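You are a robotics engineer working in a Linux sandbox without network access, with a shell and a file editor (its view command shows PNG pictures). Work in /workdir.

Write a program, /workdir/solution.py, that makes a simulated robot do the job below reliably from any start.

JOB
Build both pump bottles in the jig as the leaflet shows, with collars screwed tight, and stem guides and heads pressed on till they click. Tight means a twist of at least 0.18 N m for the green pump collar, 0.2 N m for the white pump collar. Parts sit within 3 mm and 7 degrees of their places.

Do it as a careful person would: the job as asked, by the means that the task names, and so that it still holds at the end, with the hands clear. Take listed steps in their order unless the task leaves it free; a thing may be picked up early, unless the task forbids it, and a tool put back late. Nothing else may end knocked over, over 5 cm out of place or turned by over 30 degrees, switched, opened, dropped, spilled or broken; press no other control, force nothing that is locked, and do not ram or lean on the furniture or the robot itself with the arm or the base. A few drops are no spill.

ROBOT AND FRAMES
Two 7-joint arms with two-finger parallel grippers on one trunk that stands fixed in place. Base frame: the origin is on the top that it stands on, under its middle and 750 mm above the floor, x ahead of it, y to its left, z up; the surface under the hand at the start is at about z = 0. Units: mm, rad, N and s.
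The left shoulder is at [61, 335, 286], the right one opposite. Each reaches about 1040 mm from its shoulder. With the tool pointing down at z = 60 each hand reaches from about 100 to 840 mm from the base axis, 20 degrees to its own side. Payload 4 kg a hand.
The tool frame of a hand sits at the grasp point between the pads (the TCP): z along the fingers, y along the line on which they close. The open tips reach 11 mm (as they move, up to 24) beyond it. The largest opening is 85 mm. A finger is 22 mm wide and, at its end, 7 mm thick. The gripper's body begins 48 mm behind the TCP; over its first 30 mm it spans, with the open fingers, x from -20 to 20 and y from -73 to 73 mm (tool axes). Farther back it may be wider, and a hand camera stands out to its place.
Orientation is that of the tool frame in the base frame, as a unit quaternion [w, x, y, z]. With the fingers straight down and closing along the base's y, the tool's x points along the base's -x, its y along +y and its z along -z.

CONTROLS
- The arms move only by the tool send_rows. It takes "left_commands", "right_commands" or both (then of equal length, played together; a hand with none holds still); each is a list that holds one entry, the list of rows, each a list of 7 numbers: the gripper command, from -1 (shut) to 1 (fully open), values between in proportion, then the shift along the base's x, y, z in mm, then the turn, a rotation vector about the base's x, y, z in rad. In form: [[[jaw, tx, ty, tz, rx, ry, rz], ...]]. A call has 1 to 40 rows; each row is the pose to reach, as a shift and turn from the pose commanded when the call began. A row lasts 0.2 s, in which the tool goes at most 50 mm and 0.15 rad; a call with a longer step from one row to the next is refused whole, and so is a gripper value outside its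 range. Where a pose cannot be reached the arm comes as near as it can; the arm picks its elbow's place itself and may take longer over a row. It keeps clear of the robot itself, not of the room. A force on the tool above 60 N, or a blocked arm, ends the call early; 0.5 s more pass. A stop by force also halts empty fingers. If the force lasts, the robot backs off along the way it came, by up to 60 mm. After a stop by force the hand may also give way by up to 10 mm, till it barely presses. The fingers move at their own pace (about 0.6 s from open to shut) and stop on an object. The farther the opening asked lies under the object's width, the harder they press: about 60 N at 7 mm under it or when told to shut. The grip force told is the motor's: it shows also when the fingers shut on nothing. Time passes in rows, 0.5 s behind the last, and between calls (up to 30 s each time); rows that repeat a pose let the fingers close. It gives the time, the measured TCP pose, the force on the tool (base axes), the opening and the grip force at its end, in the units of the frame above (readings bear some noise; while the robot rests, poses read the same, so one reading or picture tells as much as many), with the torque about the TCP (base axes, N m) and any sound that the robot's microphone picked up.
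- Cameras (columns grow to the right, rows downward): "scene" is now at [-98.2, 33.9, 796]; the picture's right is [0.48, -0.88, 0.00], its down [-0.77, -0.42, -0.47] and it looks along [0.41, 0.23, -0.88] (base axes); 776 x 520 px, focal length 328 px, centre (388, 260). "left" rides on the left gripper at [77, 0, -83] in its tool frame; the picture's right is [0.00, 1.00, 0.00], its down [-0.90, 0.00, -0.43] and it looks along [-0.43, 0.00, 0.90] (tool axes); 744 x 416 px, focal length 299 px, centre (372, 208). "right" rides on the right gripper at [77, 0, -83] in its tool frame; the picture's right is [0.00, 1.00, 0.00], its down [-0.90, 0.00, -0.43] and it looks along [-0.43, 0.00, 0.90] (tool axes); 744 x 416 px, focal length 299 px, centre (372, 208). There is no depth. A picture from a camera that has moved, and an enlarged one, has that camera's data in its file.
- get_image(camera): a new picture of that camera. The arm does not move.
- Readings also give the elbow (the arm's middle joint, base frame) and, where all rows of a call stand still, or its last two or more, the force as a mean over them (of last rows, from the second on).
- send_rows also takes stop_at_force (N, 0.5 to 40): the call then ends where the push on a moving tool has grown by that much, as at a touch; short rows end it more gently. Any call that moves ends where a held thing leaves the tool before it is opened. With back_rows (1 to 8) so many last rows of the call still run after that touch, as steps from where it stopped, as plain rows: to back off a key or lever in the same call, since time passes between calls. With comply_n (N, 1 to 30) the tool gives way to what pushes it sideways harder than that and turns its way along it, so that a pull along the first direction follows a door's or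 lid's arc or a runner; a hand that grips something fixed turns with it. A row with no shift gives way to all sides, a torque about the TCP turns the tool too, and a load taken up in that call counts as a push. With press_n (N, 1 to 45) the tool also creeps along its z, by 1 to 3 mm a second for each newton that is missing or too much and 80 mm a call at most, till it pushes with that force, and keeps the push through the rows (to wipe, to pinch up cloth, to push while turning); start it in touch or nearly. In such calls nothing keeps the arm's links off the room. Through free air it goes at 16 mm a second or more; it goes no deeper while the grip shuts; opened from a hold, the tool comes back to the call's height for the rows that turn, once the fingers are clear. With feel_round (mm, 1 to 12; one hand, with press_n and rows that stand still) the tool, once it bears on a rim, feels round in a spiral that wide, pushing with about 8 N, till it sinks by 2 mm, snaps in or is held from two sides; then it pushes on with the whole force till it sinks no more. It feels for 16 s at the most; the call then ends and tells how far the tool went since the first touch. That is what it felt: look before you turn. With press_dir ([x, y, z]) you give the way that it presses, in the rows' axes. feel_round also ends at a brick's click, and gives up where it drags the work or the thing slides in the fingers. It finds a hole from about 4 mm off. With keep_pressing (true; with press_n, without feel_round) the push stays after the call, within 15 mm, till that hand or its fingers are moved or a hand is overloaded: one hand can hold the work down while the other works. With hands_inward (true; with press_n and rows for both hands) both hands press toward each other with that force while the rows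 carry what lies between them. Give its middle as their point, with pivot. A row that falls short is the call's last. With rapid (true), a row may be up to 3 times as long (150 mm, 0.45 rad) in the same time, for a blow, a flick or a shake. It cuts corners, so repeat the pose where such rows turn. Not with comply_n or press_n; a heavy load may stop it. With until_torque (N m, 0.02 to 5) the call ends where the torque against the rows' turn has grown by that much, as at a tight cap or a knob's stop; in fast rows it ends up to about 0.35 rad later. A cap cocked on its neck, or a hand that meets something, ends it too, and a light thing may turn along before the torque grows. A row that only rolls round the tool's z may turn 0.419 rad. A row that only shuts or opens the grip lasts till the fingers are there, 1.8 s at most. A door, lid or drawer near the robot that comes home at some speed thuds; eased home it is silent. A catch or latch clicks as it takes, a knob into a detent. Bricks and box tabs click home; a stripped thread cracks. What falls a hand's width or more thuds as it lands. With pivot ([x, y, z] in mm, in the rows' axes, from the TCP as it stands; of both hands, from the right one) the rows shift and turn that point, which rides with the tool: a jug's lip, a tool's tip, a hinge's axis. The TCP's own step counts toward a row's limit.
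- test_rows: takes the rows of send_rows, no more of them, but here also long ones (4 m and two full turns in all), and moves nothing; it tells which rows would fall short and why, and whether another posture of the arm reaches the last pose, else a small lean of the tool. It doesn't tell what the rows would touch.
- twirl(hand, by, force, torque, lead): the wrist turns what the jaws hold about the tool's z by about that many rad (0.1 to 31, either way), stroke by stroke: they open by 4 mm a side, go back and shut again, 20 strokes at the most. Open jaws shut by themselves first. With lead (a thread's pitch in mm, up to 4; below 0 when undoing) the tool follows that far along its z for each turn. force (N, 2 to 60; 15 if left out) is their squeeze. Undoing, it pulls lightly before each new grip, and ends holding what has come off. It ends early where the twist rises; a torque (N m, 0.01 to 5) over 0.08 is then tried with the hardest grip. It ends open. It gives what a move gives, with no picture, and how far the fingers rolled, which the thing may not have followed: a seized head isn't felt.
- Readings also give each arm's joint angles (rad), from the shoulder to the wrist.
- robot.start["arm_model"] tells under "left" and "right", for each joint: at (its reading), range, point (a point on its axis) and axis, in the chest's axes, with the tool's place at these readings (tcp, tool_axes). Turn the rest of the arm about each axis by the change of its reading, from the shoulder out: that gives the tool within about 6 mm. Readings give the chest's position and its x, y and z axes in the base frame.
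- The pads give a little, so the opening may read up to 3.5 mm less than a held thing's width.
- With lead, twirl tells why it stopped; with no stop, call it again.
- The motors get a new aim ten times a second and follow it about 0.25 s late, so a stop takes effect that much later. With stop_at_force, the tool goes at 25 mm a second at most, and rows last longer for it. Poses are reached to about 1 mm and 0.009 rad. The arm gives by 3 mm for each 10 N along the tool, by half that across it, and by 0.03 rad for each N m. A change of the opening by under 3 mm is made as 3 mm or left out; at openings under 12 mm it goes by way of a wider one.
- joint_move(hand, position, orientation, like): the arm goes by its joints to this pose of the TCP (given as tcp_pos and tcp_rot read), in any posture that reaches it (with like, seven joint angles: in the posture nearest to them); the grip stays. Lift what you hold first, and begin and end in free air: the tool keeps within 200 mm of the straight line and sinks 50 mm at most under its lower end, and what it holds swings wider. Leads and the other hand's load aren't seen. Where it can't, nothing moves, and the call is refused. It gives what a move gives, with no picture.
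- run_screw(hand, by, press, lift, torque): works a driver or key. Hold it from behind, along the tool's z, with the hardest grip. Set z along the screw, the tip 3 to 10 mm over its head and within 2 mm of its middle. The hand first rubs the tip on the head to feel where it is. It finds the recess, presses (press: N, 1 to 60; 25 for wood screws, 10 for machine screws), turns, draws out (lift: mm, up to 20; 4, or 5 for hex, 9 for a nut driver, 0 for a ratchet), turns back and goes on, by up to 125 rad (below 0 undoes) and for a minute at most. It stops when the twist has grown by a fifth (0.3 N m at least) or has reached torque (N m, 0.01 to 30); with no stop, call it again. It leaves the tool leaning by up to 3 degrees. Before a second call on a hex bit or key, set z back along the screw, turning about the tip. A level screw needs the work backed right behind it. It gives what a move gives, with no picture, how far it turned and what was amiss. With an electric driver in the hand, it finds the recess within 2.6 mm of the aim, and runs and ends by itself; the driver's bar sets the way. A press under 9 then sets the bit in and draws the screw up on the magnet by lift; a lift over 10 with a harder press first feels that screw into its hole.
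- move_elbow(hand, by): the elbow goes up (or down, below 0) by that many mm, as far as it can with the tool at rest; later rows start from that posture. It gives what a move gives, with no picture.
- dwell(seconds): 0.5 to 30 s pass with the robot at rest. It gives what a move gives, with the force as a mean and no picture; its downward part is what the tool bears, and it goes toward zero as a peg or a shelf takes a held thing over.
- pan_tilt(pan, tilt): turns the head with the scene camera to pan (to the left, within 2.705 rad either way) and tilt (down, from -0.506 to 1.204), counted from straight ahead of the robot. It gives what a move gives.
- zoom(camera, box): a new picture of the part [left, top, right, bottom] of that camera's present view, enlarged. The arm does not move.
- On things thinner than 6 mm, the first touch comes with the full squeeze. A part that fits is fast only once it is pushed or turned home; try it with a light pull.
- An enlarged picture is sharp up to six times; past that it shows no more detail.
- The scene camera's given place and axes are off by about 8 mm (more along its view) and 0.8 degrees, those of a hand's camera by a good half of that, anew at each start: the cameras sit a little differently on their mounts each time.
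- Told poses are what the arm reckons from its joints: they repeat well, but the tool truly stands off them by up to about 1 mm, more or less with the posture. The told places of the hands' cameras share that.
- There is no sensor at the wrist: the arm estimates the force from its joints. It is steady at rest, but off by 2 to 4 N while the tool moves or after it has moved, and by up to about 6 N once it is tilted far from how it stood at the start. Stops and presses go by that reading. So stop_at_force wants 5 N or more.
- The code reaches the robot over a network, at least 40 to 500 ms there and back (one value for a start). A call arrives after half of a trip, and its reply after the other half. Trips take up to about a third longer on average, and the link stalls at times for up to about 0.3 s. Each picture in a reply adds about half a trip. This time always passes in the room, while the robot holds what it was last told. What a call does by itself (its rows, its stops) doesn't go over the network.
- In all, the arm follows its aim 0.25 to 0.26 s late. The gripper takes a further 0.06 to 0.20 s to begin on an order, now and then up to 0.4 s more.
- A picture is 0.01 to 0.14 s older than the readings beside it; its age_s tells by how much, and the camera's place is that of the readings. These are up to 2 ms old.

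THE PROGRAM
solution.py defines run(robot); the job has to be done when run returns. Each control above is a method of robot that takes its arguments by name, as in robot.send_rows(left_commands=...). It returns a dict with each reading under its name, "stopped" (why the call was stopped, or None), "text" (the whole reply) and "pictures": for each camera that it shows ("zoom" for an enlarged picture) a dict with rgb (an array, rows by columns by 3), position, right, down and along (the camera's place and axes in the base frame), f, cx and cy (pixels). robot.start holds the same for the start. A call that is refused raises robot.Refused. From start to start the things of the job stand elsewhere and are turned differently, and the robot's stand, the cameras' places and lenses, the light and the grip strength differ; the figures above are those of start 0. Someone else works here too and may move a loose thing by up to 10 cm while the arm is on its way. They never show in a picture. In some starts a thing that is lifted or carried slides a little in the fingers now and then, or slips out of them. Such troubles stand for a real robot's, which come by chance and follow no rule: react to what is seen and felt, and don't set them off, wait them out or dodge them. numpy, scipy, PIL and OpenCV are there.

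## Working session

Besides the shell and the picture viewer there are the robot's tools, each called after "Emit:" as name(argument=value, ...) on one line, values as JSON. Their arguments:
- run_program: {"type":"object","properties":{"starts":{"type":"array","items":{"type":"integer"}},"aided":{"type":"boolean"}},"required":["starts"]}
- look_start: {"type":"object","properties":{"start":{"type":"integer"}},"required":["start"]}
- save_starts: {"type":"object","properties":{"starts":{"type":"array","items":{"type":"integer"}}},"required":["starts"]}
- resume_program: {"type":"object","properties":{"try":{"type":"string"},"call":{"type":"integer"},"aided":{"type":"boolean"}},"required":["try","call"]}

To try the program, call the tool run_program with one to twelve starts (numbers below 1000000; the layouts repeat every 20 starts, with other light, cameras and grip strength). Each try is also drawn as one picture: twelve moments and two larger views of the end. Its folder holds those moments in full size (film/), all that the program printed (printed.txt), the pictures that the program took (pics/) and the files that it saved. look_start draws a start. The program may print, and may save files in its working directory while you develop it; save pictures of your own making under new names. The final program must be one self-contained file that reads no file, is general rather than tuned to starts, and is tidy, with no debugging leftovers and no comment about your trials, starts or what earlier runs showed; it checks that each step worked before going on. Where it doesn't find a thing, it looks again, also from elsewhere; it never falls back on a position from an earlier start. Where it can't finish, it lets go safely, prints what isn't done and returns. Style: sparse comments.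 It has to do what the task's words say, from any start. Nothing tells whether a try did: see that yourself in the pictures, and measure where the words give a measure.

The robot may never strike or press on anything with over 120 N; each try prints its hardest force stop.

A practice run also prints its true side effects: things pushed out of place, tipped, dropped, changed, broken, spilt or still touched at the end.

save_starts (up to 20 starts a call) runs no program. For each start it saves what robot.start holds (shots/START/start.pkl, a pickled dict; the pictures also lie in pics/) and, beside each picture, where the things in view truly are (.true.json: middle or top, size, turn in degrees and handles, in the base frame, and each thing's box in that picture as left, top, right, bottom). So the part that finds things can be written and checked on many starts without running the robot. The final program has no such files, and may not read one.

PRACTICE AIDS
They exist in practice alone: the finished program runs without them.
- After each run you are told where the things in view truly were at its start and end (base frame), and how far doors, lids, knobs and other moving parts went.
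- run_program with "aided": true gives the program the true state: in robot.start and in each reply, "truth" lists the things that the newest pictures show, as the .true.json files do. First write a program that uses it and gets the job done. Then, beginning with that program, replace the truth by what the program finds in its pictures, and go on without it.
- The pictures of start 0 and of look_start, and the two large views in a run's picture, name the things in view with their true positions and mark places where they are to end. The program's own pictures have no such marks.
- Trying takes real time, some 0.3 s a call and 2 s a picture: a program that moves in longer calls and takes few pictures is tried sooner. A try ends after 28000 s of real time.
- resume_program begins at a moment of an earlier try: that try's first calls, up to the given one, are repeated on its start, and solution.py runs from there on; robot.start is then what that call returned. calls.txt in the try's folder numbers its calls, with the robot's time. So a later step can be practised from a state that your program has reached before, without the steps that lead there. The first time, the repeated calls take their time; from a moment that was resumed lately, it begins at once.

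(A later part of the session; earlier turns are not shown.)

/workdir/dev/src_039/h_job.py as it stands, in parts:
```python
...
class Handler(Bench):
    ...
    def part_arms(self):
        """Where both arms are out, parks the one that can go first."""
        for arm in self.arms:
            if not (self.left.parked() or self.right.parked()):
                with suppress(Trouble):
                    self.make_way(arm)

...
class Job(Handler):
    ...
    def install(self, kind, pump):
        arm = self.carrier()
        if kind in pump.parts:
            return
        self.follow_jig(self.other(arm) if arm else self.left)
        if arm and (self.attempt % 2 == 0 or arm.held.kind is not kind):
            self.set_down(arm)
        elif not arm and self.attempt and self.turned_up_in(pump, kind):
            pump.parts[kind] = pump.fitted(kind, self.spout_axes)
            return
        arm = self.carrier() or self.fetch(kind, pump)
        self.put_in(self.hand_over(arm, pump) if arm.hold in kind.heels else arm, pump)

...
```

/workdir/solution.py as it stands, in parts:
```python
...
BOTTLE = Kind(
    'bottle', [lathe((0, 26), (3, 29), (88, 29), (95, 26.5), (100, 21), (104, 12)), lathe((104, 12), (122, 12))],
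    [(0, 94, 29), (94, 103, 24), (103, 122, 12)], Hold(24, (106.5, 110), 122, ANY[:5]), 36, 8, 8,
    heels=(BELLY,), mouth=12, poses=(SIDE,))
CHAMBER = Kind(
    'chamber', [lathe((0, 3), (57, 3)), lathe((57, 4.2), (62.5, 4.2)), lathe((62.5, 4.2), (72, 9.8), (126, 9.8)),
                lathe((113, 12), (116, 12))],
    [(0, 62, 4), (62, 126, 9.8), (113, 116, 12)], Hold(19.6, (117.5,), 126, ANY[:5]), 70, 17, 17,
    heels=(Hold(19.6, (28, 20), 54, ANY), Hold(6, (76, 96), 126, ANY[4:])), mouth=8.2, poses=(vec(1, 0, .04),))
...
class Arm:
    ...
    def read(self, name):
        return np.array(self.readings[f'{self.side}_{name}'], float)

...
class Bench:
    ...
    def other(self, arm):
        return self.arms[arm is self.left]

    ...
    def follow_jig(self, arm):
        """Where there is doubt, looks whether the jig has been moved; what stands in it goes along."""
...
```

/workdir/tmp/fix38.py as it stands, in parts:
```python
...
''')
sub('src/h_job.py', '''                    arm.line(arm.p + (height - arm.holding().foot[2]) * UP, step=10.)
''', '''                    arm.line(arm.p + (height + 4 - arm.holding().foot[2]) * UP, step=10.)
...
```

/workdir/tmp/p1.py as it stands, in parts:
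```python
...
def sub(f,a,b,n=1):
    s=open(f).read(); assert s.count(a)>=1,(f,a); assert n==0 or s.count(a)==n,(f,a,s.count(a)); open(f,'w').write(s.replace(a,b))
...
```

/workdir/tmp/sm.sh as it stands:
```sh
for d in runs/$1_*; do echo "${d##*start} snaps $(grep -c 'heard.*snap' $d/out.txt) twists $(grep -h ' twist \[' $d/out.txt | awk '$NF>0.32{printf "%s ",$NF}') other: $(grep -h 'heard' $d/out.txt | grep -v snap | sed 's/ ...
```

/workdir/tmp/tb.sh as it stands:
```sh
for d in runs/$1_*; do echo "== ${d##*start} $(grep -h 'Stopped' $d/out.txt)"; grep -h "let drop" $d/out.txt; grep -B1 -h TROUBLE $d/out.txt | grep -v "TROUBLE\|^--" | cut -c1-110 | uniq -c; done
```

```bash
cd /workdir && cat tmp/p1.py && python3 - <<'E'
from tmp.p1 import *
f='src/h_job.py'
sub(f,"""        self.follow_jig(self.other(arm) if arm else self.left)
""","""        self.follow_jig(self.other(arm) if arm and kind in (BOTTLE, CHAMBER) else arm or self.left)
""")
sub(f,'''        """Where both arms are out, parks the one that can go first."""
        for arm in self.arms:
''','''        """Where both arms are out, parks one of them, if it can the empty one."""
        for arm in sorted(self.arms, key=lambda arm: not arm.held):
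''')
E
sh mk.sh dev && rm -rf dev/src_040 && cp -r src dev/src_040 && python3 -c "import ast;ast.parse(open('solution.py').read())"
```

```text
import re
def sub(f,a,b,n=1):
    s=open(f).read(); assert s.count(a)>=1,(f,a); assert n==0 or s.count(a)==n,(f,a,s.count(a)); open(f,'w').write(s.replace(a,b))
def between(f,a,b,new):
    s=open(f).read(); i=s.index(a); j=s.index(b,i) if b else len(s); open(f,'w').write(s[:i]+new+s[j:])
2482 lines
```

Emit:
run_program(starts=[554,556,557,558,559,560,561,562,563,564,565,566])

```text
start 554: the program ran to its end; ended at 1404 s after 573 calls; force stops 0; side effects: none; picture: runs/040_start554/film.png
truly, at the start (base frame, mm): empty blue bottle middle [415.0, 339.0, 61.0], turned 87.0 degrees; pump chamber middle [423.0, 485.0, 78.0], turned 0.0 degrees; valve ball middle [252.0, 85.0, 17.0], turned 0.0 degrees; pump spring middle [279.0, 4.0, 21.0], turned -102.0 degrees; pump piston middle [248.0, 52.0, 33.0], turned -66.0 degrees; empty brown bottle middle [323.0, 468.0, 67.0], turned 16.0 degrees; pump chamber middle [423.0, 415.0, 78.0], turned 0.0 degrees; valve ball middle [252.0, 25.0, 17.0], turned 0.0 degrees; pump spring middle [292.0, 85.0, 21.0], turned 0.0 degrees; pump piston middle [316.0, 144.0, 21.0], turned -143.0 degrees; green pump collar middle [323.0, 49.0, 15.0], turned -80.0 degrees; green stem guide middle [412.0, 85.0, 12.0], turned 0.0 degrees; green spout head middle [452.0, 37.0, 23.0], turned -90.0 degrees; white pump collar middle [363.0, 105.0, 15.0], turned -59.0 degrees; white stem guide middle [411.0, 128.0, 10.0], turned -86.0 degrees; white spout head middle [394.0, -20.0, 11.0], turned 94.0 degrees
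truly, at the end (base frame, mm): empty blue bottle middle [278.0, 298.0, 69.0], turned 83.0 degrees; pump chamber middle [278.0, 203.0, 79.0], turned -13.0 degrees; empty brown bottle middle [277.0, 203.0, 69.0], turned 1.0 degrees; pump chamber middle [279.0, 298.0, 79.0], turned -19.0 degrees; green pump collar middle [278.0, 298.0, 124.0], turned 63.0 degrees; green stem guide middle [279.0, 298.0, 140.0], turned -15.0 degrees; green spout head middle [279.0, 310.0, 170.0], turned -90.0 degrees; white pump collar middle [277.0, 203.0, 124.0], turned 115.0 degrees; white stem guide middle [278.0, 203.0, 140.0], turned 35.0 degrees; white spout head middle [277.0, 215.0, 170.0], turned -90.0 degrees
Both pumps are built.
[574 1404s] cpu 248

start 556: the program ran to its end; ended at 1181 s after 583 calls; force stops 0; side effects: none; picture: runs/040_start556/film.png
truly, at the start (base frame, mm): empty blue bottle middle [235.0, 436.0, 64.0], turned 132.0 degrees; pump chamber middle [443.0, 481.0, 78.0], turned -5.0 degrees; valve ball middle [252.0, 85.0, 17.0], turned 0.0 degrees; pump spring middle [323.0, -9.0, 15.0], turned -167.0 degrees; pump piston middle [325.0, 55.0, 33.0], turned 71.0 degrees; empty brown bottle middle [377.0, 489.0, 67.0], turned 68.0 degrees; pump chamber middle [436.0, 412.0, 78.0], turned -5.0 degrees; valve ball middle [252.0, 25.0, 17.0], turned 0.0 degrees; pump spring middle [359.0, -15.0, 15.0], turned 4.0 degrees; pump piston middle [445.0, 101.0, 33.0], turned -169.0 degrees; green pump collar middle [405.0, 52.0, 15.0], turned -96.0 degrees; green stem guide middle [379.0, 128.0, 10.0], turned 88.0 degrees; green spout head middle [452.0, 37.0, 23.0], turned -90.0 degrees; white pump collar middle [308.0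, 100.0, 15.0], turned 71.0 degrees; white stem guide middle [272.0, -27.0, 6.0], turned 170.0 degrees; white spout head middle [410.0, -32.0, 11.0], turned 116.0 degrees
truly, at the end (base frame, mm): empty blue bottle middle [278.0, 297.0, 69.0], turned 74.0 degrees; pump chamber middle [278.0, 203.0, 79.0], turned -22.0 degrees; pump spring middle [279.0, 204.0, 104.0], turned -125.0 degrees; pump piston middle [278.0, 204.0, 140.0], turned 98.0 degrees; empty brown bottle middle [278.0, 203.0, 69.0], turned 53.0 degrees; pump chamber middle [279.0, 297.0, 79.0], turned -7.0 degrees; pump spring middle [278.0, 297.0, 104.0], turned 115.0 degrees; pump piston middle [279.0, 297.0, 140.0], turned -107.0 degrees; green pump collar middle [278.0, 297.0, 124.0], turned 96.0 degrees; green stem guide middle [279.0, 297.0, 140.0], turned 78.0 degrees; green spout head middle [279.0, 309.0, 170.0], turned -90.0 degrees; white pump collar middle [278.0, 203.0, 124.0], turned 180.0 degrees; white stem guide middle [278.0, 203.0, 140.0], turned 156.0 degrees; white spout head middle [278.0, 216.0, 170.0], turned -90.0 degrees
Both pumps are built.
[584 1181s] cpu 218

start 557: the program ran to its end; ended at 1219 s after 602 calls; force stops 0; side effects: none; picture: runs/040_start557/film.png
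truly, at the start (base frame, mm): empty blue bottle middle [280.0, 423.0, 67.0], turned -5.0 degrees; pump chamber middle [430.0, 483.0, 78.0], turned -5.0 degrees; valve ball middle [252.0, 85.0, 17.0], turned 0.0 degrees; pump spring middle [290.0, -25.0, 15.0], turned -103.0 degrees; pump piston middle [338.0, 54.0, 33.0], turned -86.0 degrees; empty brown bottle middle [335.0, 492.0, 67.0], turned -5.0 degrees; pump chamber middle [424.0, 413.0, 78.0], turned -5.0 degrees; valve ball middle [252.0, 25.0, 17.0], turned 0.0 degrees; pump spring middle [245.0, 53.0, 21.0], turned 25.0 degrees; pump piston middle [301.0, 37.0, 33.0], turned -54.0 degrees; green pump collar middle [337.0, -25.0, 9.0], turned 174.0 degrees; green stem guide middle [373.0, 57.0, 12.0], turned 169.0 degrees; green spout head middle [452.0, 37.0, 23.0], turned -90.0 degrees; white pump collar middle [334.0, 126.0, 14.0], turned -2.0 degrees; white stem guide middle [391.0, 117.0, 12.0], turned -69.0 degrees; white spout head middle [452.0, 97.0, 23.0], turned -90.0 degrees
truly, at the end (base frame, mm): empty blue bottle middle [279.0, 297.0, 69.0], turned -8.0 degrees; pump chamber middle [278.0, 202.0, 79.0], turned -36.0 degrees; empty brown bottle middle [277.0, 203.0, 69.0], turned -36.0 degrees; pump chamber middle [279.0, 297.0, 79.0], turned -8.0 degrees; green pump collar middle [279.0, 297.0, 124.0], turned -72.0 degrees; green stem guide middle [279.0, 297.0, 140.0], turned 169.0 degrees; green spout head middle [279.0, 310.0, 170.0], turned -90.0 degrees; white pump collar middle [277.0, 203.0, 124.0], turned 141.0 degrees; white stem guide middle [278.0, 202.0, 140.0], turned -69.0 degrees; white spout head middle [278.0, 215.0, 170.0], turned -89.0 degrees
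Both pumps are built.
[603 1219s] cpu 252

start 558: the program ran to its end; ended at 1209 s after 585 calls; force stops 0; side effects: none; picture: runs/040_start558/film.png
truly, at the start (base frame, mm): empty blue bottle middle [346.0, 406.0, 67.0], turned 176.0 degrees; pump chamber middle [412.0, 475.0, 78.0], turned -7.0 degrees; valve ball middle [245.0, 92.0, 17.0], turned 4.0 degrees; pump spring middle [298.0, 99.0, 21.0], turned -86.0 degrees; pump piston middle [403.0, -23.0, 27.0], turned -126.0 degrees; empty brown bottle middle [305.0, 515.0, 67.0], turned -150.0 degrees; pump chamber middle [404.0, 406.0, 78.0], turned -7.0 degrees; valve ball middle [249.0, 32.0, 17.0], turned 4.0 degrees; pump spring middle [452.0, -27.0, 15.0], turned -158.0 degrees; pump piston middle [302.0, 62.0, 33.0], turned -40.0 degrees; green pump collar middle [345.0, 54.0, 15.0], turned -10.0 degrees; green stem guide middle [289.0, 2.0, 10.0], turned 28.0 degrees; green spout head middle [448.0, 58.0, 23.0], turned -86.0 degrees; white pump collar middle [337.0, 123.0, 15.0], turned -41.0 degrees; white stem guide middle [392.0, 98.0, 12.0], turned 69.0 degrees; white spout head middle [444.0, 118.0, 23.0], turned -86.0 degrees
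truly, at the end (base frame, mm): empty blue bottle middle [277.0, 297.0, 69.0], turned 145.0 degrees; pump chamber middle [278.0, 203.0, 79.0], turned -24.0 degrees; pump spring middle [278.0, 204.0, 104.0], turned -70.0 degrees; empty brown bottle middle [278.0, 204.0, 69.0], turned 164.0 degrees; pump chamber middle [277.0, 297.0, 79.0], turned -28.0 degrees; pump spring middle [277.0, 296.0, 104.0], turned -145.0 degrees; pump piston middle [277.0, 296.0, 140.0], turned 20.0 degrees; green pump collar middle [277.0, 297.0, 124.0], turned 136.0 degrees; green stem guide middle [277.0, 297.0, 140.0], turned 41.0 degrees; green spout head middle [277.0, 308.0, 170.0], turned -90.0 degrees; white pump collar middle [278.0, 204.0, 124.0], turned 91.0 degrees; white stem guide middle [278.0, 203.0, 140.0], turned 67.0 degrees; white spout head middle [278.0, 216.0, 170.0], turned -90.0 degrees
Both pumps are built.
[586 1209s] cpu 225

start 559: the program ran to its end; ended at 1158 s after 560 calls; force stops 0; side effects: none; picture: runs/040_start559/film.png
truly, at the start (base frame, mm): empty blue bottle middle [238.0, 424.0, 67.0], turned -7.0 degrees; pump chamber middle [390.0, 478.0, 78.0], turned -7.0 degrees; valve ball middle [252.0, 85.0, 17.0], turned 0.0 degrees; pump spring middle [325.0, -14.0, 15.0], turned 59.0 degrees; pump piston middle [337.0, 127.0, 27.0], turned 39.0 degrees; empty brown bottle middle [234.0, 508.0, 67.0], turned -25.0 degrees; pump chamber middle [382.0, 408.0, 78.0], turned -7.0 degrees; valve ball middle [252.0, 25.0, 17.0], turned 0.0 degrees; pump spring middle [279.0, 69.0, 21.0], turned -128.0 degrees; pump piston middle [322.0, 58.0, 33.0], turned 148.0 degrees; green pump collar middle [372.0, 25.0,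 15.0], turned 0.0 degrees; green stem guide middle [412.0, 85.0, 12.0], turned 0.0 degrees; green spout head middle [452.0, 37.0, 23.0], turned -90.0 degrees; white pump collar middle [372.0, 85.0, 15.0], turned 0.0 degrees; white stem guide middle [448.0, -23.0, 6.0], turned 114.0 degrees; white spout head middle [452.0, 97.0, 23.0], turned -90.0 degrees
truly, at the end (base frame, mm): empty blue bottle middle [278.0, 298.0, 69.0], turned -39.0 degrees; pump chamber middle [278.0, 202.0, 79.0], turned -4.0 degrees; pump piston middle [278.0, 202.0, 140.0], turned 79.0 degrees; empty brown bottle middle [278.0, 203.0, 69.0], turned -71.0 degrees; pump chamber middle [278.0, 297.0, 79.0], turned -24.0 degrees; pump piston middle [278.0, 297.0, 140.0], turned 129.0 degrees; green pump collar middle [278.0, 298.0, 124.0], turned 162.0 degrees; green stem guide middle [278.0, 297.0, 140.0], turned 90.0 degrees; green spout head middle [278.0, 309.0, 170.0], turned -90.0 degrees; white pump collar middle [278.0, 203.0, 124.0], turned 146.0 degrees; white stem guide middle [278.0, 202.0, 140.0], turned 159.0 degrees; white spout head middle [278.0, 214.0, 170.0], turned -90.0 degrees
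Both pumps are built.
[561 1158s] cpu 218

start 560: the program ran to its end; ended at 1235 s after 589 calls; force stops 0; side effects: none; picture: runs/040_start560/film.png
truly, at the start (base frame, mm): empty blue bottle middle [312.0, 334.0, 61.0], turned 77.0 degrees; pump chamber middle [323.0, 485.0, 78.0], turned 0.0 degrees; pump spring middle [273.0, 36.0, 21.0], turned 19.0 degrees; pump piston middle [216.0, 50.0, 33.0], turned 152.0 degrees; pump chamber middle [323.0, 415.0, 78.0], turned 0.0 degrees; pump spring middle [226.0, -14.0, 15.0], turned -84.0 degrees; pump piston middle [131.0, 119.0, 33.0], turned -24.0 degrees; green pump collar middle [312.0, -25.0, 9.0], turned 109.0 degrees; green stem guide middle [306.0, 98.0, 12.0], turned 3.0 degrees; green spout head middle [348.0, 52.0, 23.0], turned -87.0 degrees; white pump collar middle [266.0, 96.0, 15.0], turned 3.0 degrees; white stem guide middle [215.0, 110.0, 12.0], turned 175.0 degrees; white spout head middle [345.0, 112.0, 23.0], turned -87.0 degrees; pump leaflet middle [504.0, 186.0, 133.0], turned -87.0 degrees; pump parts board middle [247.0, 70.0, 10.0], turned -87.0 degrees; green pump head middle [667.0, 449.0, 160.0], slid to -0.0 (shut 0.0, open 11.0)
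truly, at the end (base frame, mm): empty blue bottle middle [177.0, 297.0, 69.0], turned 106.0 degrees; pump chamber middle [179.0, 204.0, 79.0], turned 45.0 degrees; empty brown bottle middle [178.0, 204.0, 69.0], turned 144.0 degrees; pump chamber middle [177.0, 297.0, 79.0], turned -56.0 degrees; green pump collar middle [177.0, 297.0, 124.0], turned 173.0 degrees; green stem guide middle [177.0, 297.0, 140.0], turned -28.0 degrees; green spout head middle [178.0, 310.0, 170.0], turned -90.0 degrees; white pump collar middle [178.0, 204.0, 124.0], turned 111.0 degrees; white stem guide middle [179.0, 204.0, 140.0], turned 174.0 degrees; white spout head middle [179.0, 216.0, 170.0], turned -90.0 degrees
truly, parts that move: green pump head slides from 0 (shut) to 11 (open) mm: -0 at the start, -0 to -0 on the way, -0 at the end; black spray button slides from 0 (shut) to 6 (open) mm: -0 at the start, -0 to -0 on the way, -0 at the end
Both pumps are built.
[590 1234s] cpu 234

start 561: the program ran to its end; ended at 1308 s after 596 calls; force stops 0; side effects: none; picture: runs/040_start561/film.png
truly, at the start (base frame, mm): empty blue bottle middle [323.0, 394.0, 67.0], turned -155.0 degrees; pump chamber middle [438.0, 467.0, 78.0], turned -3.0 degrees; pump spring middle [280.0, 28.0, 21.0], turned -1.0 degrees; pump piston middle [363.0, 4.0, 33.0], turned 42.0 degrees; empty brown bottle middle [354.0, 500.0, 67.0], turned 81.0 degrees; pump chamber middle [435.0, 397.0, 78.0], turned -3.0 degrees; pump spring middle [320.0, -15.0, 7.0], turned 179.0 degrees; pump piston middle [346.0, 48.0, 33.0], turned -108.0 degrees; green pump collar middle [260.0, -10.0, 13.0], turned -82.0 degrees; green stem guide middle [255.0, 122.0, 12.0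], turned 11.0 degrees; green spout head middle [433.0, -32.0, 11.0], turned 42.0 degrees; white pump collar middle [360.0, 87.0, 15.0], turned -1.0 degrees; white stem guide middle [400.0, 27.0, 12.0], turned -1.0 degrees; white spout head middle [429.0, 115.0, 17.0], turned -167.0 degrees; pump parts board middle [340.0, 62.0, 10.0], turned -91.0 degrees; dust cap middle [395.0, -248.0, 112.0], turned 40.0 degrees
truly, at the end (base frame, mm): empty blue bottle middle [279.0, 298.0, 69.0], turned -169.0 degrees; pump chamber middle [279.0, 204.0, 79.0], turned -13.0 degrees; pump spring middle [278.0, 298.0, 104.0], turned 93.0 degrees; pump piston middle [279.0, 203.0, 140.0], turned 63.0 degrees; empty brown bottle middle [279.0, 204.0, 69.0], turned 49.0 degrees; pump chamber middle [279.0, 298.0, 79.0], turned -16.0 degrees; pump piston middle [279.0, 298.0, 140.0], turned -94.0 degrees; green pump collar middle [279.0, 298.0, 124.0], turned 132.0 degrees; green stem guide middle [279.0, 298.0, 140.0], turned 86.0 degrees; green spout head middle [279.0, 310.0, 170.0], turned -90.0 degrees; white pump collar middle [279.0, 204.0, 124.0], turned 148.0 degrees; white stem guide middle [279.0, 204.0, 140.0], turned 11.0 degrees; white spout head middle [279.0, 215.0, 170.0], turned -90.0 degrees
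truly, parts that move: black spray button slides from 0 (shut) to 6 (open) mm: -0 at the start, -0 to -0 on the way, -0 at the end; pink spray button slides from 0 (shut) to 6 (open) mm: -0 at the start, -0 to -0 on the way, -0 at the end
Both pumps are built.
[597 1308s] cpu 225

start 562: the program ran to its end; ended at 1187 s after 598 calls; force stops 0; side effects: none; picture: runs/040_start562/film.png
truly, at the start (base frame, mm): empty blue bottle middle [233.0, 429.0, 67.0], turned -110.0 degrees; pump chamber middle [427.0, 471.0, 78.0], turned -11.0 degrees; valve ball middle [252.0, 85.0, 17.0], turned 0.0 degrees; pump spring middle [240.0, 145.0, 7.0], turned 0.0 degrees; pump piston middle [451.0, -24.0, 27.0], turned -95.0 degrees; empty brown bottle middle [376.0, 510.0, 67.0], turned 167.0 degrees; pump chamber middle [414.0, 403.0, 78.0], turned -11.0 degrees; valve ball middle [252.0, 25.0, 17.0], turned 0.0 degrees; pump spring middle [234.0, -15.0, 15.0], turned -153.0 degrees; pump piston middle [332.0, 25.0, 35.0], turned 0.0 degrees; green pump collar middle [372.0, 25.0, 15.0], turned 0.0 degrees; green stem guide middle [421.0, 39.0, 12.0], turned -15.0 degrees; green spout head middle [365.0, -25.0, 11.0], turned 157.0 degrees; white pump collar middle [370.0, 129.0, 14.0], turned -23.0 degrees; white stem guide middle [304.0, 96.0, 12.0], turned 142.0 degrees; white spout head middle [452.0, 97.0, 23.0], turned -90.0 degrees
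truly, at the end (base frame, mm): empty blue bottle middle [278.0, 297.0, 69.0], turned -139.0 degrees; pump chamber middle [279.0, 202.0, 79.0], turned -33.0 degrees; pump piston middle [279.0, 202.0, 140.0], turned -111.0 degrees; empty brown bottle middle [279.0, 202.0, 69.0], turned 104.0 degrees; pump chamber middle [278.0, 297.0, 79.0], turned -46.0 degrees; pump piston middle [278.0, 297.0, 140.0], turned 1.0 degrees; green pump collar middle [278.0, 297.0, 124.0], turned 149.0 degrees; green stem guide middle [278.0, 297.0, 140.0], turned -45.0 degrees; green spout head middle [278.0, 309.0, 170.0], turned -89.0 degrees; white pump collar middle [279.0, 202.0, 124.0], turned 90.0 degrees; white stem guide middle [279.0, 202.0, 140.0], turned 158.0 degrees; white spout head middle [279.0, 214.0, 171.0], turned -90.0 degrees
Both pumps are built.
[599 1187s] cpu 217

start 563: the program ran to its end; ended at 1263 s after 609 calls; force stops 0; side effects: none; picture: runs/040_start563/film.png
truly, at the start (base frame, mm): empty blue bottle middle [405.0, 377.0, 61.0], turned -163.0 degrees; pump chamber middle [373.0, 535.0, 78.0], turned 0.0 degrees; pump spring middle [236.0, 187.0, 7.0], turned 0.0 degrees; pump piston middle [360.0, 101.0, 33.0], turned 83.0 degrees; empty brown bottle middle [257.0, 508.0, 67.0], turned 17.0 degrees; pump chamber middle [373.0, 465.0, 78.0], turned 0.0 degrees; pump spring middle [261.0, 113.0, 21.0], turned 76.0 degrees; pump piston middle [189.0, 39.0, 27.0], turned 24.0 degrees; green pump collar middle [322.0, 75.0, 15.0], turned 0.0 degrees; green stem guide middle [362.0, 135.0, 12.0], turned 0.0 degrees; green spout head middle [238.0, 14.0, 11.0], turned 95.0 degrees; white pump collar middle [322.0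, 135.0, 15.0], turned 0.0 degrees; white stem guide middle [326.0, 33.0, 6.0], turned -82.0 degrees; white spout head middle [404.0, 168.0, 11.0], turned 89.0 degrees; pump leaflet middle [638.0, 167.0, 133.0], turned -102.0 degrees; chamber board middle [298.0, 500.0, 64.0], turned -90.0 degrees
truly, at the end (base frame, mm): empty blue bottle middle [228.0, 347.0, 69.0], turned -134.0 degrees; pump chamber middle [229.0, 347.0, 79.0], turned 17.0 degrees; pump piston middle [228.0, 253.0, 140.0], turned 137.0 degrees; empty brown bottle middle [228.0, 253.0, 69.0], turned -25.0 degrees; pump chamber middle [228.0, 253.0, 79.0], turned -25.0 degrees; pump spring middle [228.0, 346.0, 104.0], turned 69.0 degrees; green pump collar middle [228.0, 347.0, 124.0], turned 128.0 degrees; green stem guide middle [229.0, 347.0, 140.0], turned 14.0 degrees; green spout head middle [228.0, 359.0, 170.0], turned -90.0 degrees; white pump collar middle [228.0, 253.0, 124.0], turned 137.0 degrees; white stem guide middle [228.0, 253.0, 140.0], turned -79.0 degrees; white spout head middle [228.0, 265.0, 170.0], turned -90.0 degrees
truly, parts that move: black spray button slides from 0 (shut) to 6 (open) mm: -0 at the start, -0 to -0 on the way, -0 at the end; green pump head slides from 0 (shut) to 11 (open) mm: -0 at the start, -0 to -0 on the way, -0 at the end
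Both pumps are built.
[610 1263s] cpu 258

start 564: the program ran to its end; ended at 1285 s after 599 calls; force stops 0; side effects: none; picture: runs/040_start564/film.png
truly, at the start (base frame, mm): empty blue bottle middle [230.0, 406.0, 67.0], turned -128.0 degrees; pump chamber middle [406.0, 486.0, 78.0], turned 2.0 degrees; valve ball middle [252.0, 85.0, 17.0], turned 0.0 degrees; pump spring middle [327.0, 49.0, 21.0], turned -125.0 degrees; pump piston middle [344.0, -21.0, 27.0], turned 175.0 degrees; empty brown bottle middle [338.0, 513.0, 67.0], turned 85.0 degrees; pump chamber middle [409.0, 417.0, 78.0], turned 2.0 degrees; valve ball middle [252.0, 25.0, 17.0], turned 0.0 degrees; pump spring middle [395.0, 38.0, 21.0], turned -92.0 degrees; pump piston middle [249.0, 115.0, 33.0], turned -92.0 degrees; green pump collar middle [300.0, 129.0, 13.0], turned -173.0 degrees; green stem guide middle [371.0, 114.0, 12.0], turned 86.0 degrees; green spout head middle [452.0, 37.0, 23.0], turned -90.0 degrees; white pump collar middle [308.0, -7.0, 14.0], turned 2.0 degrees; white stem guide middle [395.0, -18.0, 6.0], turned 32.0 degrees; white spout head middle [452.0, 97.0, 23.0], turned -90.0 degrees
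truly, at the end (base frame, mm): empty blue bottle middle [278.0, 298.0, 69.0], turned -114.0 degrees; pump chamber middle [279.0, 203.0, 79.0], turned -13.0 degrees; pump spring middle [280.0, 204.0, 104.0], turned -116.0 degrees; empty brown bottle middle [279.0, 203.0, 69.0], turned 55.0 degrees; pump chamber middle [278.0, 298.0, 79.0], turned 2.0 degrees; pump spring middle [278.0, 299.0, 104.0], turned -70.0 degrees; pump piston middle [278.0, 299.0, 140.0], turned -101.0 degrees; green pump collar middle [278.0, 298.0, 124.0], turned -12.0 degrees; green stem guide middle [278.0, 298.0, 140.0], turned 87.0 degrees; green spout head middle [278.0, 311.0, 170.0], turned -90.0 degrees; white pump collar middle [279.0, 203.0, 124.0], turned 151.0 degrees; white stem guide middle [279.0, 203.0, 140.0], turned 2.0 degrees; white spout head middle [279.0, 216.0, 170.0], turned -90.0 degrees
Both pumps are built.
[600 1285s] cpu 265

start 565: the program ran to its end; ended at 1209 s after 562 calls; force stops 0; side effects: none; picture: runs/040_start565/film.png
truly, at the start (base frame, mm): empty blue bottle middle [169.0, 313.0, 65.0], turned 175.0 degrees; pump chamber middle [365.0, 385.0, 78.0], turned 5.0 degrees; pump spring middle [237.0, -114.0, 15.0], turned 134.0 degrees; pump piston middle [221.0, -31.0, 33.0], turned 98.0 degrees; empty brown bottle middle [207.0, 398.0, 67.0], turned 91.0 degrees; pump chamber middle [371.0, 315.0, 78.0], turned 5.0 degrees; pump spring middle [244.0, 20.0, 21.0], turned 53.0 degrees; pump piston middle [257.0, -27.0, 33.0], turned 29.0 degrees; green pump collar middle [397.0, -122.0, 9.0], turned -145.0 degrees; green stem guide middle [357.0, -10.0, 12.0], turned -4.0 degrees; green spout head middle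 [393.0, -61.0, 23.0], turned -94.0 degrees; white pump collar middle [317.0, -8.0, 15.0], turned -4.0 degrees; white stem guide middle [310.0, -46.0, 12.0], turned -94.0 degrees; white spout head middle [397.0, -1.0, 23.0], turned -94.0 degrees; dust cap middle [655.0, 451.0, 108.0], turned -82.0 degrees; white spray button middle [655.0, 451.0, 109.0], slid to -0.0 (shut 0.0, open 6.0)
truly, at the end (base frame, mm): empty blue bottle middle [228.0, 198.0, 69.0], turned 173.0 degrees; pump chamber middle [229.0, 104.0, 79.0], turned -29.0 degrees; empty brown bottle middle [228.0, 104.0, 69.0], turned 103.0 degrees; pump chamber middle [227.0, 198.0, 79.0], turned 49.0 degrees; green pump collar middle [228.0, 198.0, 124.0], turned 27.0 degrees; green stem guide middle [227.0, 198.0, 140.0], turned 41.0 degrees; green spout head middle [228.0, 210.0, 170.0], turned -90.0 degrees; white pump collar middle [228.0, 104.0, 124.0], turned 128.0 degrees; white stem guide middle [229.0, 104.0, 140.0], turned -63.0 degrees; white spout head middle [229.0, 116.0, 170.0], turned -90.0 degrees
truly, parts that move: white spray button slides from 0 (shut) to 6 (open) mm: -0 at the start, -0 to -0 on the way, -0 at the end; black spray button slides from 0 (shut) to 6 (open) mm: -0 at the start, -0 to -0 on the way, -0 at the end
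Both pumps are built.
[563 1209s] cpu 246

start 566: the program ran to its end; ended at 1273 s after 591 calls; force stops 0; side effects: none; picture: runs/040_start566/film.png
truly, at the start (base frame, mm): empty blue bottle middle [221.0, 449.0, 65.0], turned -163.0 degrees; pump chamber middle [423.0, 485.0, 78.0], turned 0.0 degrees; valve ball middle [252.0, 85.0, 17.0], turned 0.0 degrees; pump spring middle [440.0, -21.0, 7.0], turned 179.0 degrees; pump piston middle [280.0, 144.0, 21.0], turned -73.0 degrees; empty brown bottle middle [328.0, 487.0, 67.0], turned 0.0 degrees; pump chamber middle [423.0, 415.0, 78.0], turned 0.0 degrees; valve ball middle [252.0, 25.0, 17.0], turned 0.0 degrees; pump spring middle [232.0, 59.0, 21.0], turned 165.0 degrees; pump piston middle [308.0, 27.0, 33.0], turned -21.0 degrees; green pump collar middle [361.0, -8.0, 14.0], turned 43.0 degrees; green stem guide middle [412.0, 85.0, 12.0], turned 0.0 degrees; green spout head middle [452.0, 37.0, 23.0], turned -90.0 degrees; white pump collar middle [372.0, 85.0, 15.0], turned 0.0 degrees; white stem guide middle [412.0, 25.0, 12.0], turned 0.0 degrees; white spout head middle [452.0, 97.0, 23.0], turned -90.0 degrees
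truly, at the end (base frame, mm): empty blue bottle middle [278.0, 297.0, 69.0], turned -162.0 degrees; pump chamber middle [279.0, 203.0, 79.0], turned -120.0 degrees; pump spring middle [278.0, 203.0, 104.0], turned 44.0 degrees; pump piston middle [279.0, 203.0, 140.0], turned -99.0 degrees; empty brown bottle middle [279.0, 203.0, 69.0], turned -120.0 degrees; pump chamber middle [278.0, 297.0, 79.0], turned -2.0 degrees; green pump collar middle [278.0, 297.0, 124.0], turned 174.0 degrees; green stem guide middle [278.0, 297.0, 140.0], turned 72.0 degrees; green spout head middle [278.0, 310.0, 170.0], turned -90.0 degrees; white pump collar middle [279.0, 203.0, 124.0], turned -177.0 degrees; white stem guide middle [279.0, 203.0, 140.0], turned 30.0 degrees; white spout head middle [279.0, 215.0, 170.0], turned -90.0 degrees
Both pumps are built.
[592 1273s] cpu 216
```

```bash
cd /workdir; bash tmp/tb.sh 040 2>&1 | cut -c1-200; bash tmp/sm.sh 040
```

```text
== 554 
      1 the white guide is not between the fingers
== 556 
== 557 
      1 the white collar is not between the fingers
== 558 
== 559 
== 560 
[129 327s]    let drop [179.92 203.83  21.37] True
== 561 
[122 320s]    let drop [278.96 201.95  34.71] True
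      1 the white guide is not where it was
== 562 
== 563 
      1 the spring is not between the fingers
      1 the green collar is not where it was
== 564 
      1 the green collar is not between the fingers
== 565 
      1 the white guide is not where it was
== 566 
554 snaps 4 twists 0.42 0.39  other:  headslant 0.00 0.00 
556 snaps 4 twists 0.33 0.35  other:  headslant 0.00 0.00 
557 snaps 4 twists 0.33 0.62  other:  headslant 0.00 0.00 
558 snaps 4 twists 0.35 0.55  other:  headslant 0.00 0.00 
559 snaps 4 twists 0.5 0.41  other:  headslant 0.00 0.00 
560 snaps 4 twists 0.55 0.4  other:  headslant 0.40 0.00 
561 snaps 4 twists 0.4 0.5  other:  headslant 0.20 0.00 
562 snaps 4 twists 0.51 0.41  other:  headslant 0.00 0.00 
563 snaps 4 twists 0.41 0.36  other:  headslant 0.00 0.00 
564 snaps 4 twists 0.44 0.36  other:  headslant 0.00 0.00 
565 snaps 4 twists 0.37 0.53  other:  headslant 0.00 0.00 
566 snaps 4 twists 0.34 0.48  other:  headslant 0.00 0.00 
```

```bash
cd /workdir && for s in 554 557 563 564 561 565; do echo "== $s"; grep -n -B3 -A14 "TROUBLE" runs/040_start$s/out.txt | grep -v -e whole -e warmth -e stroke -e "press " -e "board" | cut -c1-150 | head -24; done
```

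```text
== 554
144-[478 1174s] take white guide left cost 1.8 slant 0.00 36.6 [410.18 124.89   7.16] [-0.47 -0.78  2.99 -0.05  0.01 -0.  ] 0.95
145-[481 1181s]    gap 0.0 33.6 [-0.48 -0.1  22.63]
146-the white guide is not between the fingers
147:[481 1181s] TROUBLE 
151-[494 1208s] found white guide [455.83 194.12  -0.01] [-0.  0.  1.] 0.96
152-[500 1238s] take white guide right cost 1.0 slant 0.00 36.6 [455.88 194.14   0.  ] [ 0.05  0.02  0.01  0.   -0.    0.  ] 1.0
153-[500 1238s]    opening True 1.0 True
154-[503 1245s]    gap 23.5 42.1 [ 0.14  0.18 22.3 ]
155-[507 1252s]    in hand False [ 0.    0.   -0.03] 0.75
156-[507 1252s]    sight [-0.4 -1.1  0. ] 0.86 [277.59 202.69] [137]
157-[510 1262s]    felt [0. 0.] [0.07 0.94] 149.9 [0.5 1.3 2.3]
158-[512 1268s]    felt [-0.04 -0.72] [0.53 0.06] 135.2 [-1.2  0.1  7.1]
161-[515 1275s]    TEXT send_rows ['heard: snap']
== 557
32-[44 169s] take white collar left cost 1.8 slant 0.00 42.1 [334.15 122.19   4.95] [-0.31 -0.62 -0.73 -0.01 -0.01  0.01] 0.52
33-[47 174s]    gap 0.0 37.5 [ 0.09  0.59 20.29]
34-the white collar is not between the fingers
35:[47 174s] TROUBLE 
39-[60 202s] found white collar [388.96 196.06   0.01] [ 0. -0.  1.] 0.85
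40-[66 238s] take blue bottle right cost 1.3 slant 0.50 37.0 [279.54 422.06   6.07] [-0.1  -0.17 -0.   -0.    0.    0.  ] 0.63
41-[69 244s]    gap 24.4 54.9 [-25.59  -0.47  65.16]
42-[73 250s]    in hand False [-1.   2.5  0. ] 0.91
43-[73 250s]    sight [ 0.1 -0.1  0. ] 1.0 [278.59 297.09] [125]
44-[76 259s]    felt [0. 0.] [0.25 0.35] 7.6 [-1.2 -1.7  2.7]
45-[81 263s]    check blue bottle [ 0.47  0.87 -2.8   0.01  0.    0.  ] 0.85 fill 0.93
46-[88 280s] take brown bottle left cost 1.0 slant 0.00 37.0 [334.88 492.8    6.04] [-1.04  0.51 -0.01 -0.   -0.    0.  ] 0.75
47-[91 285s]    gap 24.4 55.0 [ 0.18 -0.28 69.66]
48-[95 292s]    in hand False [-2.   2.5  0. ] 0.91
49-[95 292s]    sight [-0.1 -0.1  0. ] 1.0 [278.31 203.09] [128]
== 563
74-[194 448s]    gap 11.2 37.8 [-0.58  1.39 27.84]
75-[195 449s]    TEXT send_rows ['stopped in row 4 (right hand): the held thing left the tool; the commanded pose is now the measured one']
76-the spring is not between the fingers
77:[195 449s] TROUBLE 
81-[207 471s] gone green guide [361.66 135.18   6.01]
82-[207 471s] gone piston [359.7  100.8    6.01]
83-[207 471s] gone white collar [321.67 134.92   6.03]
84-[207 471s] found green guide [371.49 136.63   6.  ] [-0. -0.  1.] 0.96
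85-[207 471s] found piston [390.53 107.38  15.72] [ 0.99 -0.01 -0.12] 0.88
86-[207 471s] found white collar [330.37 136.8    6.01] [0. 0. 1.] 0.8
87-[207 471s] found spring [237.19 177.06   6.8 ] [-0.19  0.98 -0.  ] 0.69
88-[214 517s] take spring left cost 8.4 slant 1.08 20.6 [231.5  209.51   6.8 ] [ 0.04  3.51 -0.    0.    0.    0.01] 0.64
89-[217 522s]    gap 13.7 37.9 [-2.27 -0.06 24.05]
90-[222 534s]    sight [0.9 0.4 0. ] 0.9 [228.67 253.93] [77]
91-[225 539s]    felt [0. 0.] [-0.04  0.36] 136.2 [ 0.6  0.1 -0.3]
--
105-[277 647s]    check piston [-0.66 -0.75 -0.85 -0.   -0.    0.  ] 0.85 fill 0.85
106-[284 663s] take green collar right cost 1.2 slant 0.20 42.1 [325.13  75.13   6.02] [ 3.41  0.01  0.    0.    0.   -0.  ] 0.25
107-the green collar is not where it was
108:[284 663s] TROUBLE 
112-[295 678s] found green collar [329.66  77.22   6.03] [-0. -0.  1.] 0.98
113-[301 695s] take green collar right cost 0.9 slant 0.20 42.1 [329.68  76.99   6.05] [ 0.01 -0.22  0.01  0.    0.    0.  ] 1.0
114-[304 701s]    gap 29.2 37.7 [ 0.11  0.09 21.86]
115-[308 707s]    in hand False [0. 0. 0.] 0.99
== 564
33-[48 185s]    gap 29.2 51.0 [ 0.   -0.42 20.3 ]
34-[49 187s]    TEXT send_rows ['stopped in row 6 (right hand): the held thing left the tool; the commanded pose is now the measured one']
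35-the green collar is not between the fingers
36:[49 187s] TROUBLE 
40-[61 209s] found green collar [302.92 141.97   0.  ] [0. 0. 1.] 0.95
41-[67 248s] take blue bottle right cost 1.3 slant 0.50 37.0 [228.81 406.48   6.11] [-0.33  0.3  -0.    0.   -0.    0.  ] 0.81
42-[70 254s]    gap 24.1 50.7 [-24.28  -0.1   66.61]
43-[74 260s]    in hand False [-1.5  1.5  0. ] 0.88
44-[74 260s]    sight [0.  0.1 0. ] 1.0 [277.58 297.97] [125]
45-[77 269s]    felt [0. 0.] [0.01 0.04] 7.9 [-0.3  0.7  3.9]
46-[82 274s]    check blue bottle [ 0.01  0.93 -1.44  0.01  0.    0.  ] 0.84 fill 0.9
47-[89 290s] take brown bottle left cost 1.4 slant 0.25 37.0 [338.32 513.2    6.07] [ 0.1  -0.43 -0.01  0.    0.    0.  ] 0.88
48-[92 296s]    gap 24.1 51.1 [-12.45   0.37  69.53]
49-[97 304s]    in hand False [-1.   2.5  0. ] 0.94
50-[97 304s]    sight [0. 0. 0.] 0.98 [277.68 203.87] [80]
== 561
152-[511 1128s] take white guide left cost 1.0 slant 0.00 36.6 [400.73  27.61   6.02] [ 0.64  1.19  0.    0.   -0.   -0.  ] 0.0
153-the white guide is not where it was
154:[511 1128s] TROUBLE 
158-[523 1154s] found white guide [404.12  75.71   6.02] [0. 0. 1.] 0.84
159-[529 1174s] take white guide right cost 1.1 slant 0.00 36.6 [403.99  75.4    6.03] [-0.14 -0.31  0.01 -0.    0.    0.  ] 0.89
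160-[532 1180s]    gap 23.5 36.1 [-0.2  -0.   21.87]
161-[536 1186s]    in hand False [ 0.   -0.5  -0.03] 0.76
162-[536 1186s]    sight [0.5 0.4 0. ] 0.84 [279.08 202.63] [137]
163-[539 1196s]    felt [0. 0.] [0.46 0.48] 135.9 [0.7 0.3 1. ]
166-[542 1203s]    TEXT send_rows ['heard: snap']
== 565
153-[475 1038s] take white guide right cost 0.9 slant 0.00 36.6 [309.92 -47.41   6.  ] [-0.47 -0.91 -0.    0.   -0.    0.  ] 0.0
154-the white guide is not where it was
155:[475 1038s] TROUBLE 
159-[486 1066s] found white guide [245.91 -28.32   6.  ] [0. 0. 1.] 0.86
160-[492 1082s] take white guide right cost 1.0 slant 0.00 36.6 [245.89 -28.02   6.  ] [-0.02  0.3   0.   -0.    0.    0.  ] 0.97
161-[495 1088s]    gap 23.5 55.9 [-0.12 -0.12 22.2 ]
162-[500 1095s]    in hand False [0. 0. 0.] 0.92
163-[500 1095s]    sight [0.8 0.3 0. ] 0.78 [228.29 102.75] [141]
164-[503 1105s]    felt [0. 0.] [0.5  0.58] 135.3 [-1.2  0.5  5.6]
166-[505 1109s]    TEXT send_rows ['heard: snap']
169-[514 1128s] take green head right cost 0.8 slant 0.00 37.0 [392.73 -72.74  12.01] [-0.25  0.4   0.    0.    0.   -0.  ] 0.99
```

```bash
cd /workdir && sed -n '4,22p;66,80p' runs/040_start563/out.txt | cut -c1-170; python3 -m tmp.lc 040_start563 right 184 197 | cut -c1-190; grep -c "gone" runs/03[4689]_*/out.txt runs/040_*/out.txt | grep -v ":0"
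```

```text
[10 30s] cal right [291.26 194.21 167.86] [ 1.02  0.85  0.06  1.03  0.16  1.41 -2.11] True
[10 30s] fit [227.59 346.93 227.63 252.93] [ 0.87 -6.89  1.9  -0.44  0.6   0.06] [ 0.   -0.01 -0.11] 0.084
[18 47s] board [301.61 109.93   0.  ] 0.91 0.0
[18 47s]    whole True
[18 47s] warmth -0.29
[18 47s] ball [201.67  75.94  13.1 ] 0.7014596939086915
[18 47s] ball [201.33 135.54  13.1 ] 0.8345089435577393
[18 47s] found green collar [321.72  75.12   6.02] [-0.  0.  1.] 0.97
[18 47s] found green guide [361.66 135.18   6.01] [ 0. -0.  1.] 0.97
[18 47s] found green head [236.85  26.27   0.  ] [-0. -0.  1.] 0.94
[18 47s] found piston [188.78  39.1    0.01] [-0.  0.  1.] 0.93
[18 47s] found white head [403.6  180.55   0.02] [0. 0. 1.] 0.88
[18 47s] found white guide [325.72  32.91   0.01] [-0.  0.  1.] 0.87
[18 47s] found piston [359.7  100.8    6.01] [ 0. -0.  1.] 0.82
[18 47s] found white collar [321.67 134.92   6.03] [-0.  0.  1.] 0.78
[18 47s] found spring [260.94 112.6    5.51] [0. 0. 1.] 0.75
[18 47s] found spring [235.47 171.89   6.81] [-0.01  1.   -0.  ] 0.74
[21 95s] cal left [281.13 180.75 169.84] [-0.43  0.24 -0.08  2.11 -0.07  0.98  2.66] True
[24 100s] cal left [288.27 354.91 166.91] [ 0.93  0.46 -1.12  2.13  0.4   1.11  2.7 ] True
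[161 367s]    felt [0. 0.] [0.38 0.31] 142.5 [-2.2 -0.6 -1.9]
[165 371s]    bore ball 1.05
[171 402s] take spring right cost 0.8 slant 0.25 26.6 [261.2  112.21   5.51] [ 0.26 -0.39  0.   -0.    0.    0.  ] 0.72
[174 407s]    gap 13.1 37.7 [-1.58  0.21 26.15]
[178 413s]    sight [ 0.3 -0.3  0. ] 0.87 [227.35 346.93] [102]
[181 419s]    felt [0. 0.] [-0.31 -0.01] 128.6 [-2.1  1.3  0. ]
[185 422s]    bore spring 0.55
[191 442s] take spring right cost 6.7 slant 1.32 26.6 [235.53 202.84   6.8 ] [ 0.27  1.44 -0.    0.   -0.   -0.01] 0.81
[194 448s]    gap 11.2 37.8 [-0.58  1.39 27.84]
[195 449s]    TEXT send_rows ['stopped in row 4 (right hand): the held thing left the tool; the commanded pose is now the measured one']
the spring is not between the fingers
[195 449s] TROUBLE 
[207 471s] board [309.3 112.7   0. ] 0.9 0.0
[207 471s]    whole True
[207 471s] warmth -0.287
184 zoom None [] None None  []
185 send_rows (2, array([-0.37,  0.  ,  0.  ,  0.  ,  0.  ,  0.  ,  0.  ])) [] [226.3, 284.9, 238.3] [-0.7, -0.4, -1.0]  []
186 joint_move None [] [234.7, 243.6, 186.4] [-3.4, 1.3, 0.3]  []
187 zoom None [] None None  []
188 send_rows (4, array([ -0.37,   0.76, -80.  ,   0.  ,   0.  ,   0.  ,   0.  ])) [] [235.4, 163.5, 185.7] [-0.6, 0.8, -0.7]  []
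189 send_rows (5, array([  -0.37,    0.  ,    0.  , -103.57,    0.  ,    0.  ,    0.  ])) [] [235.4, 163.5, 82.3] [-1.1, 0.1, 0.8]  []
190 zoom None [] None None  []
191 send_rows (2, array([ -0.37,   0.12,   7.15, -22.28,   0.  ,  -0.  ,  -0.01])) [] [236.0, 171.0, 59.6] [-2.1, -1.9, -0.9]  []
192 send_rows (12, array([ -0.37,  -0.03,   7.93, -31.  ,   0.  ,   0.  ,   0.  ])) ['stop_at_force'] [236.1, 178.8, 31.3] [-1.5, -0.7, 5.3]  []
193 send_rows (2, array([-1.,  0.,  0.,  0.,  0.,  0.,  0.])) [] [237.0, 180.5, 33.6] [-1.7, -0.6, 8.1]  []
194 send_rows (6, array([-1.,  0.,  0., 25.,  0.,  0.,  0.])) [] [235.4, 178.7, 46.3] [-2.9, 1.1, 0.1] stopped in row 4 (right hand): []
195 dwell None [] [235.3, 178.7, 46.3] [-2.9, 1.1, 0.1]  []
196 dwell None [] [235.3, 178.7, 46.2] [-2.8, 1.1, 0.2]  []
runs/036_start508/out.txt:2
runs/039_start554/out.txt:1
runs/040_start563/out.txt:3
```

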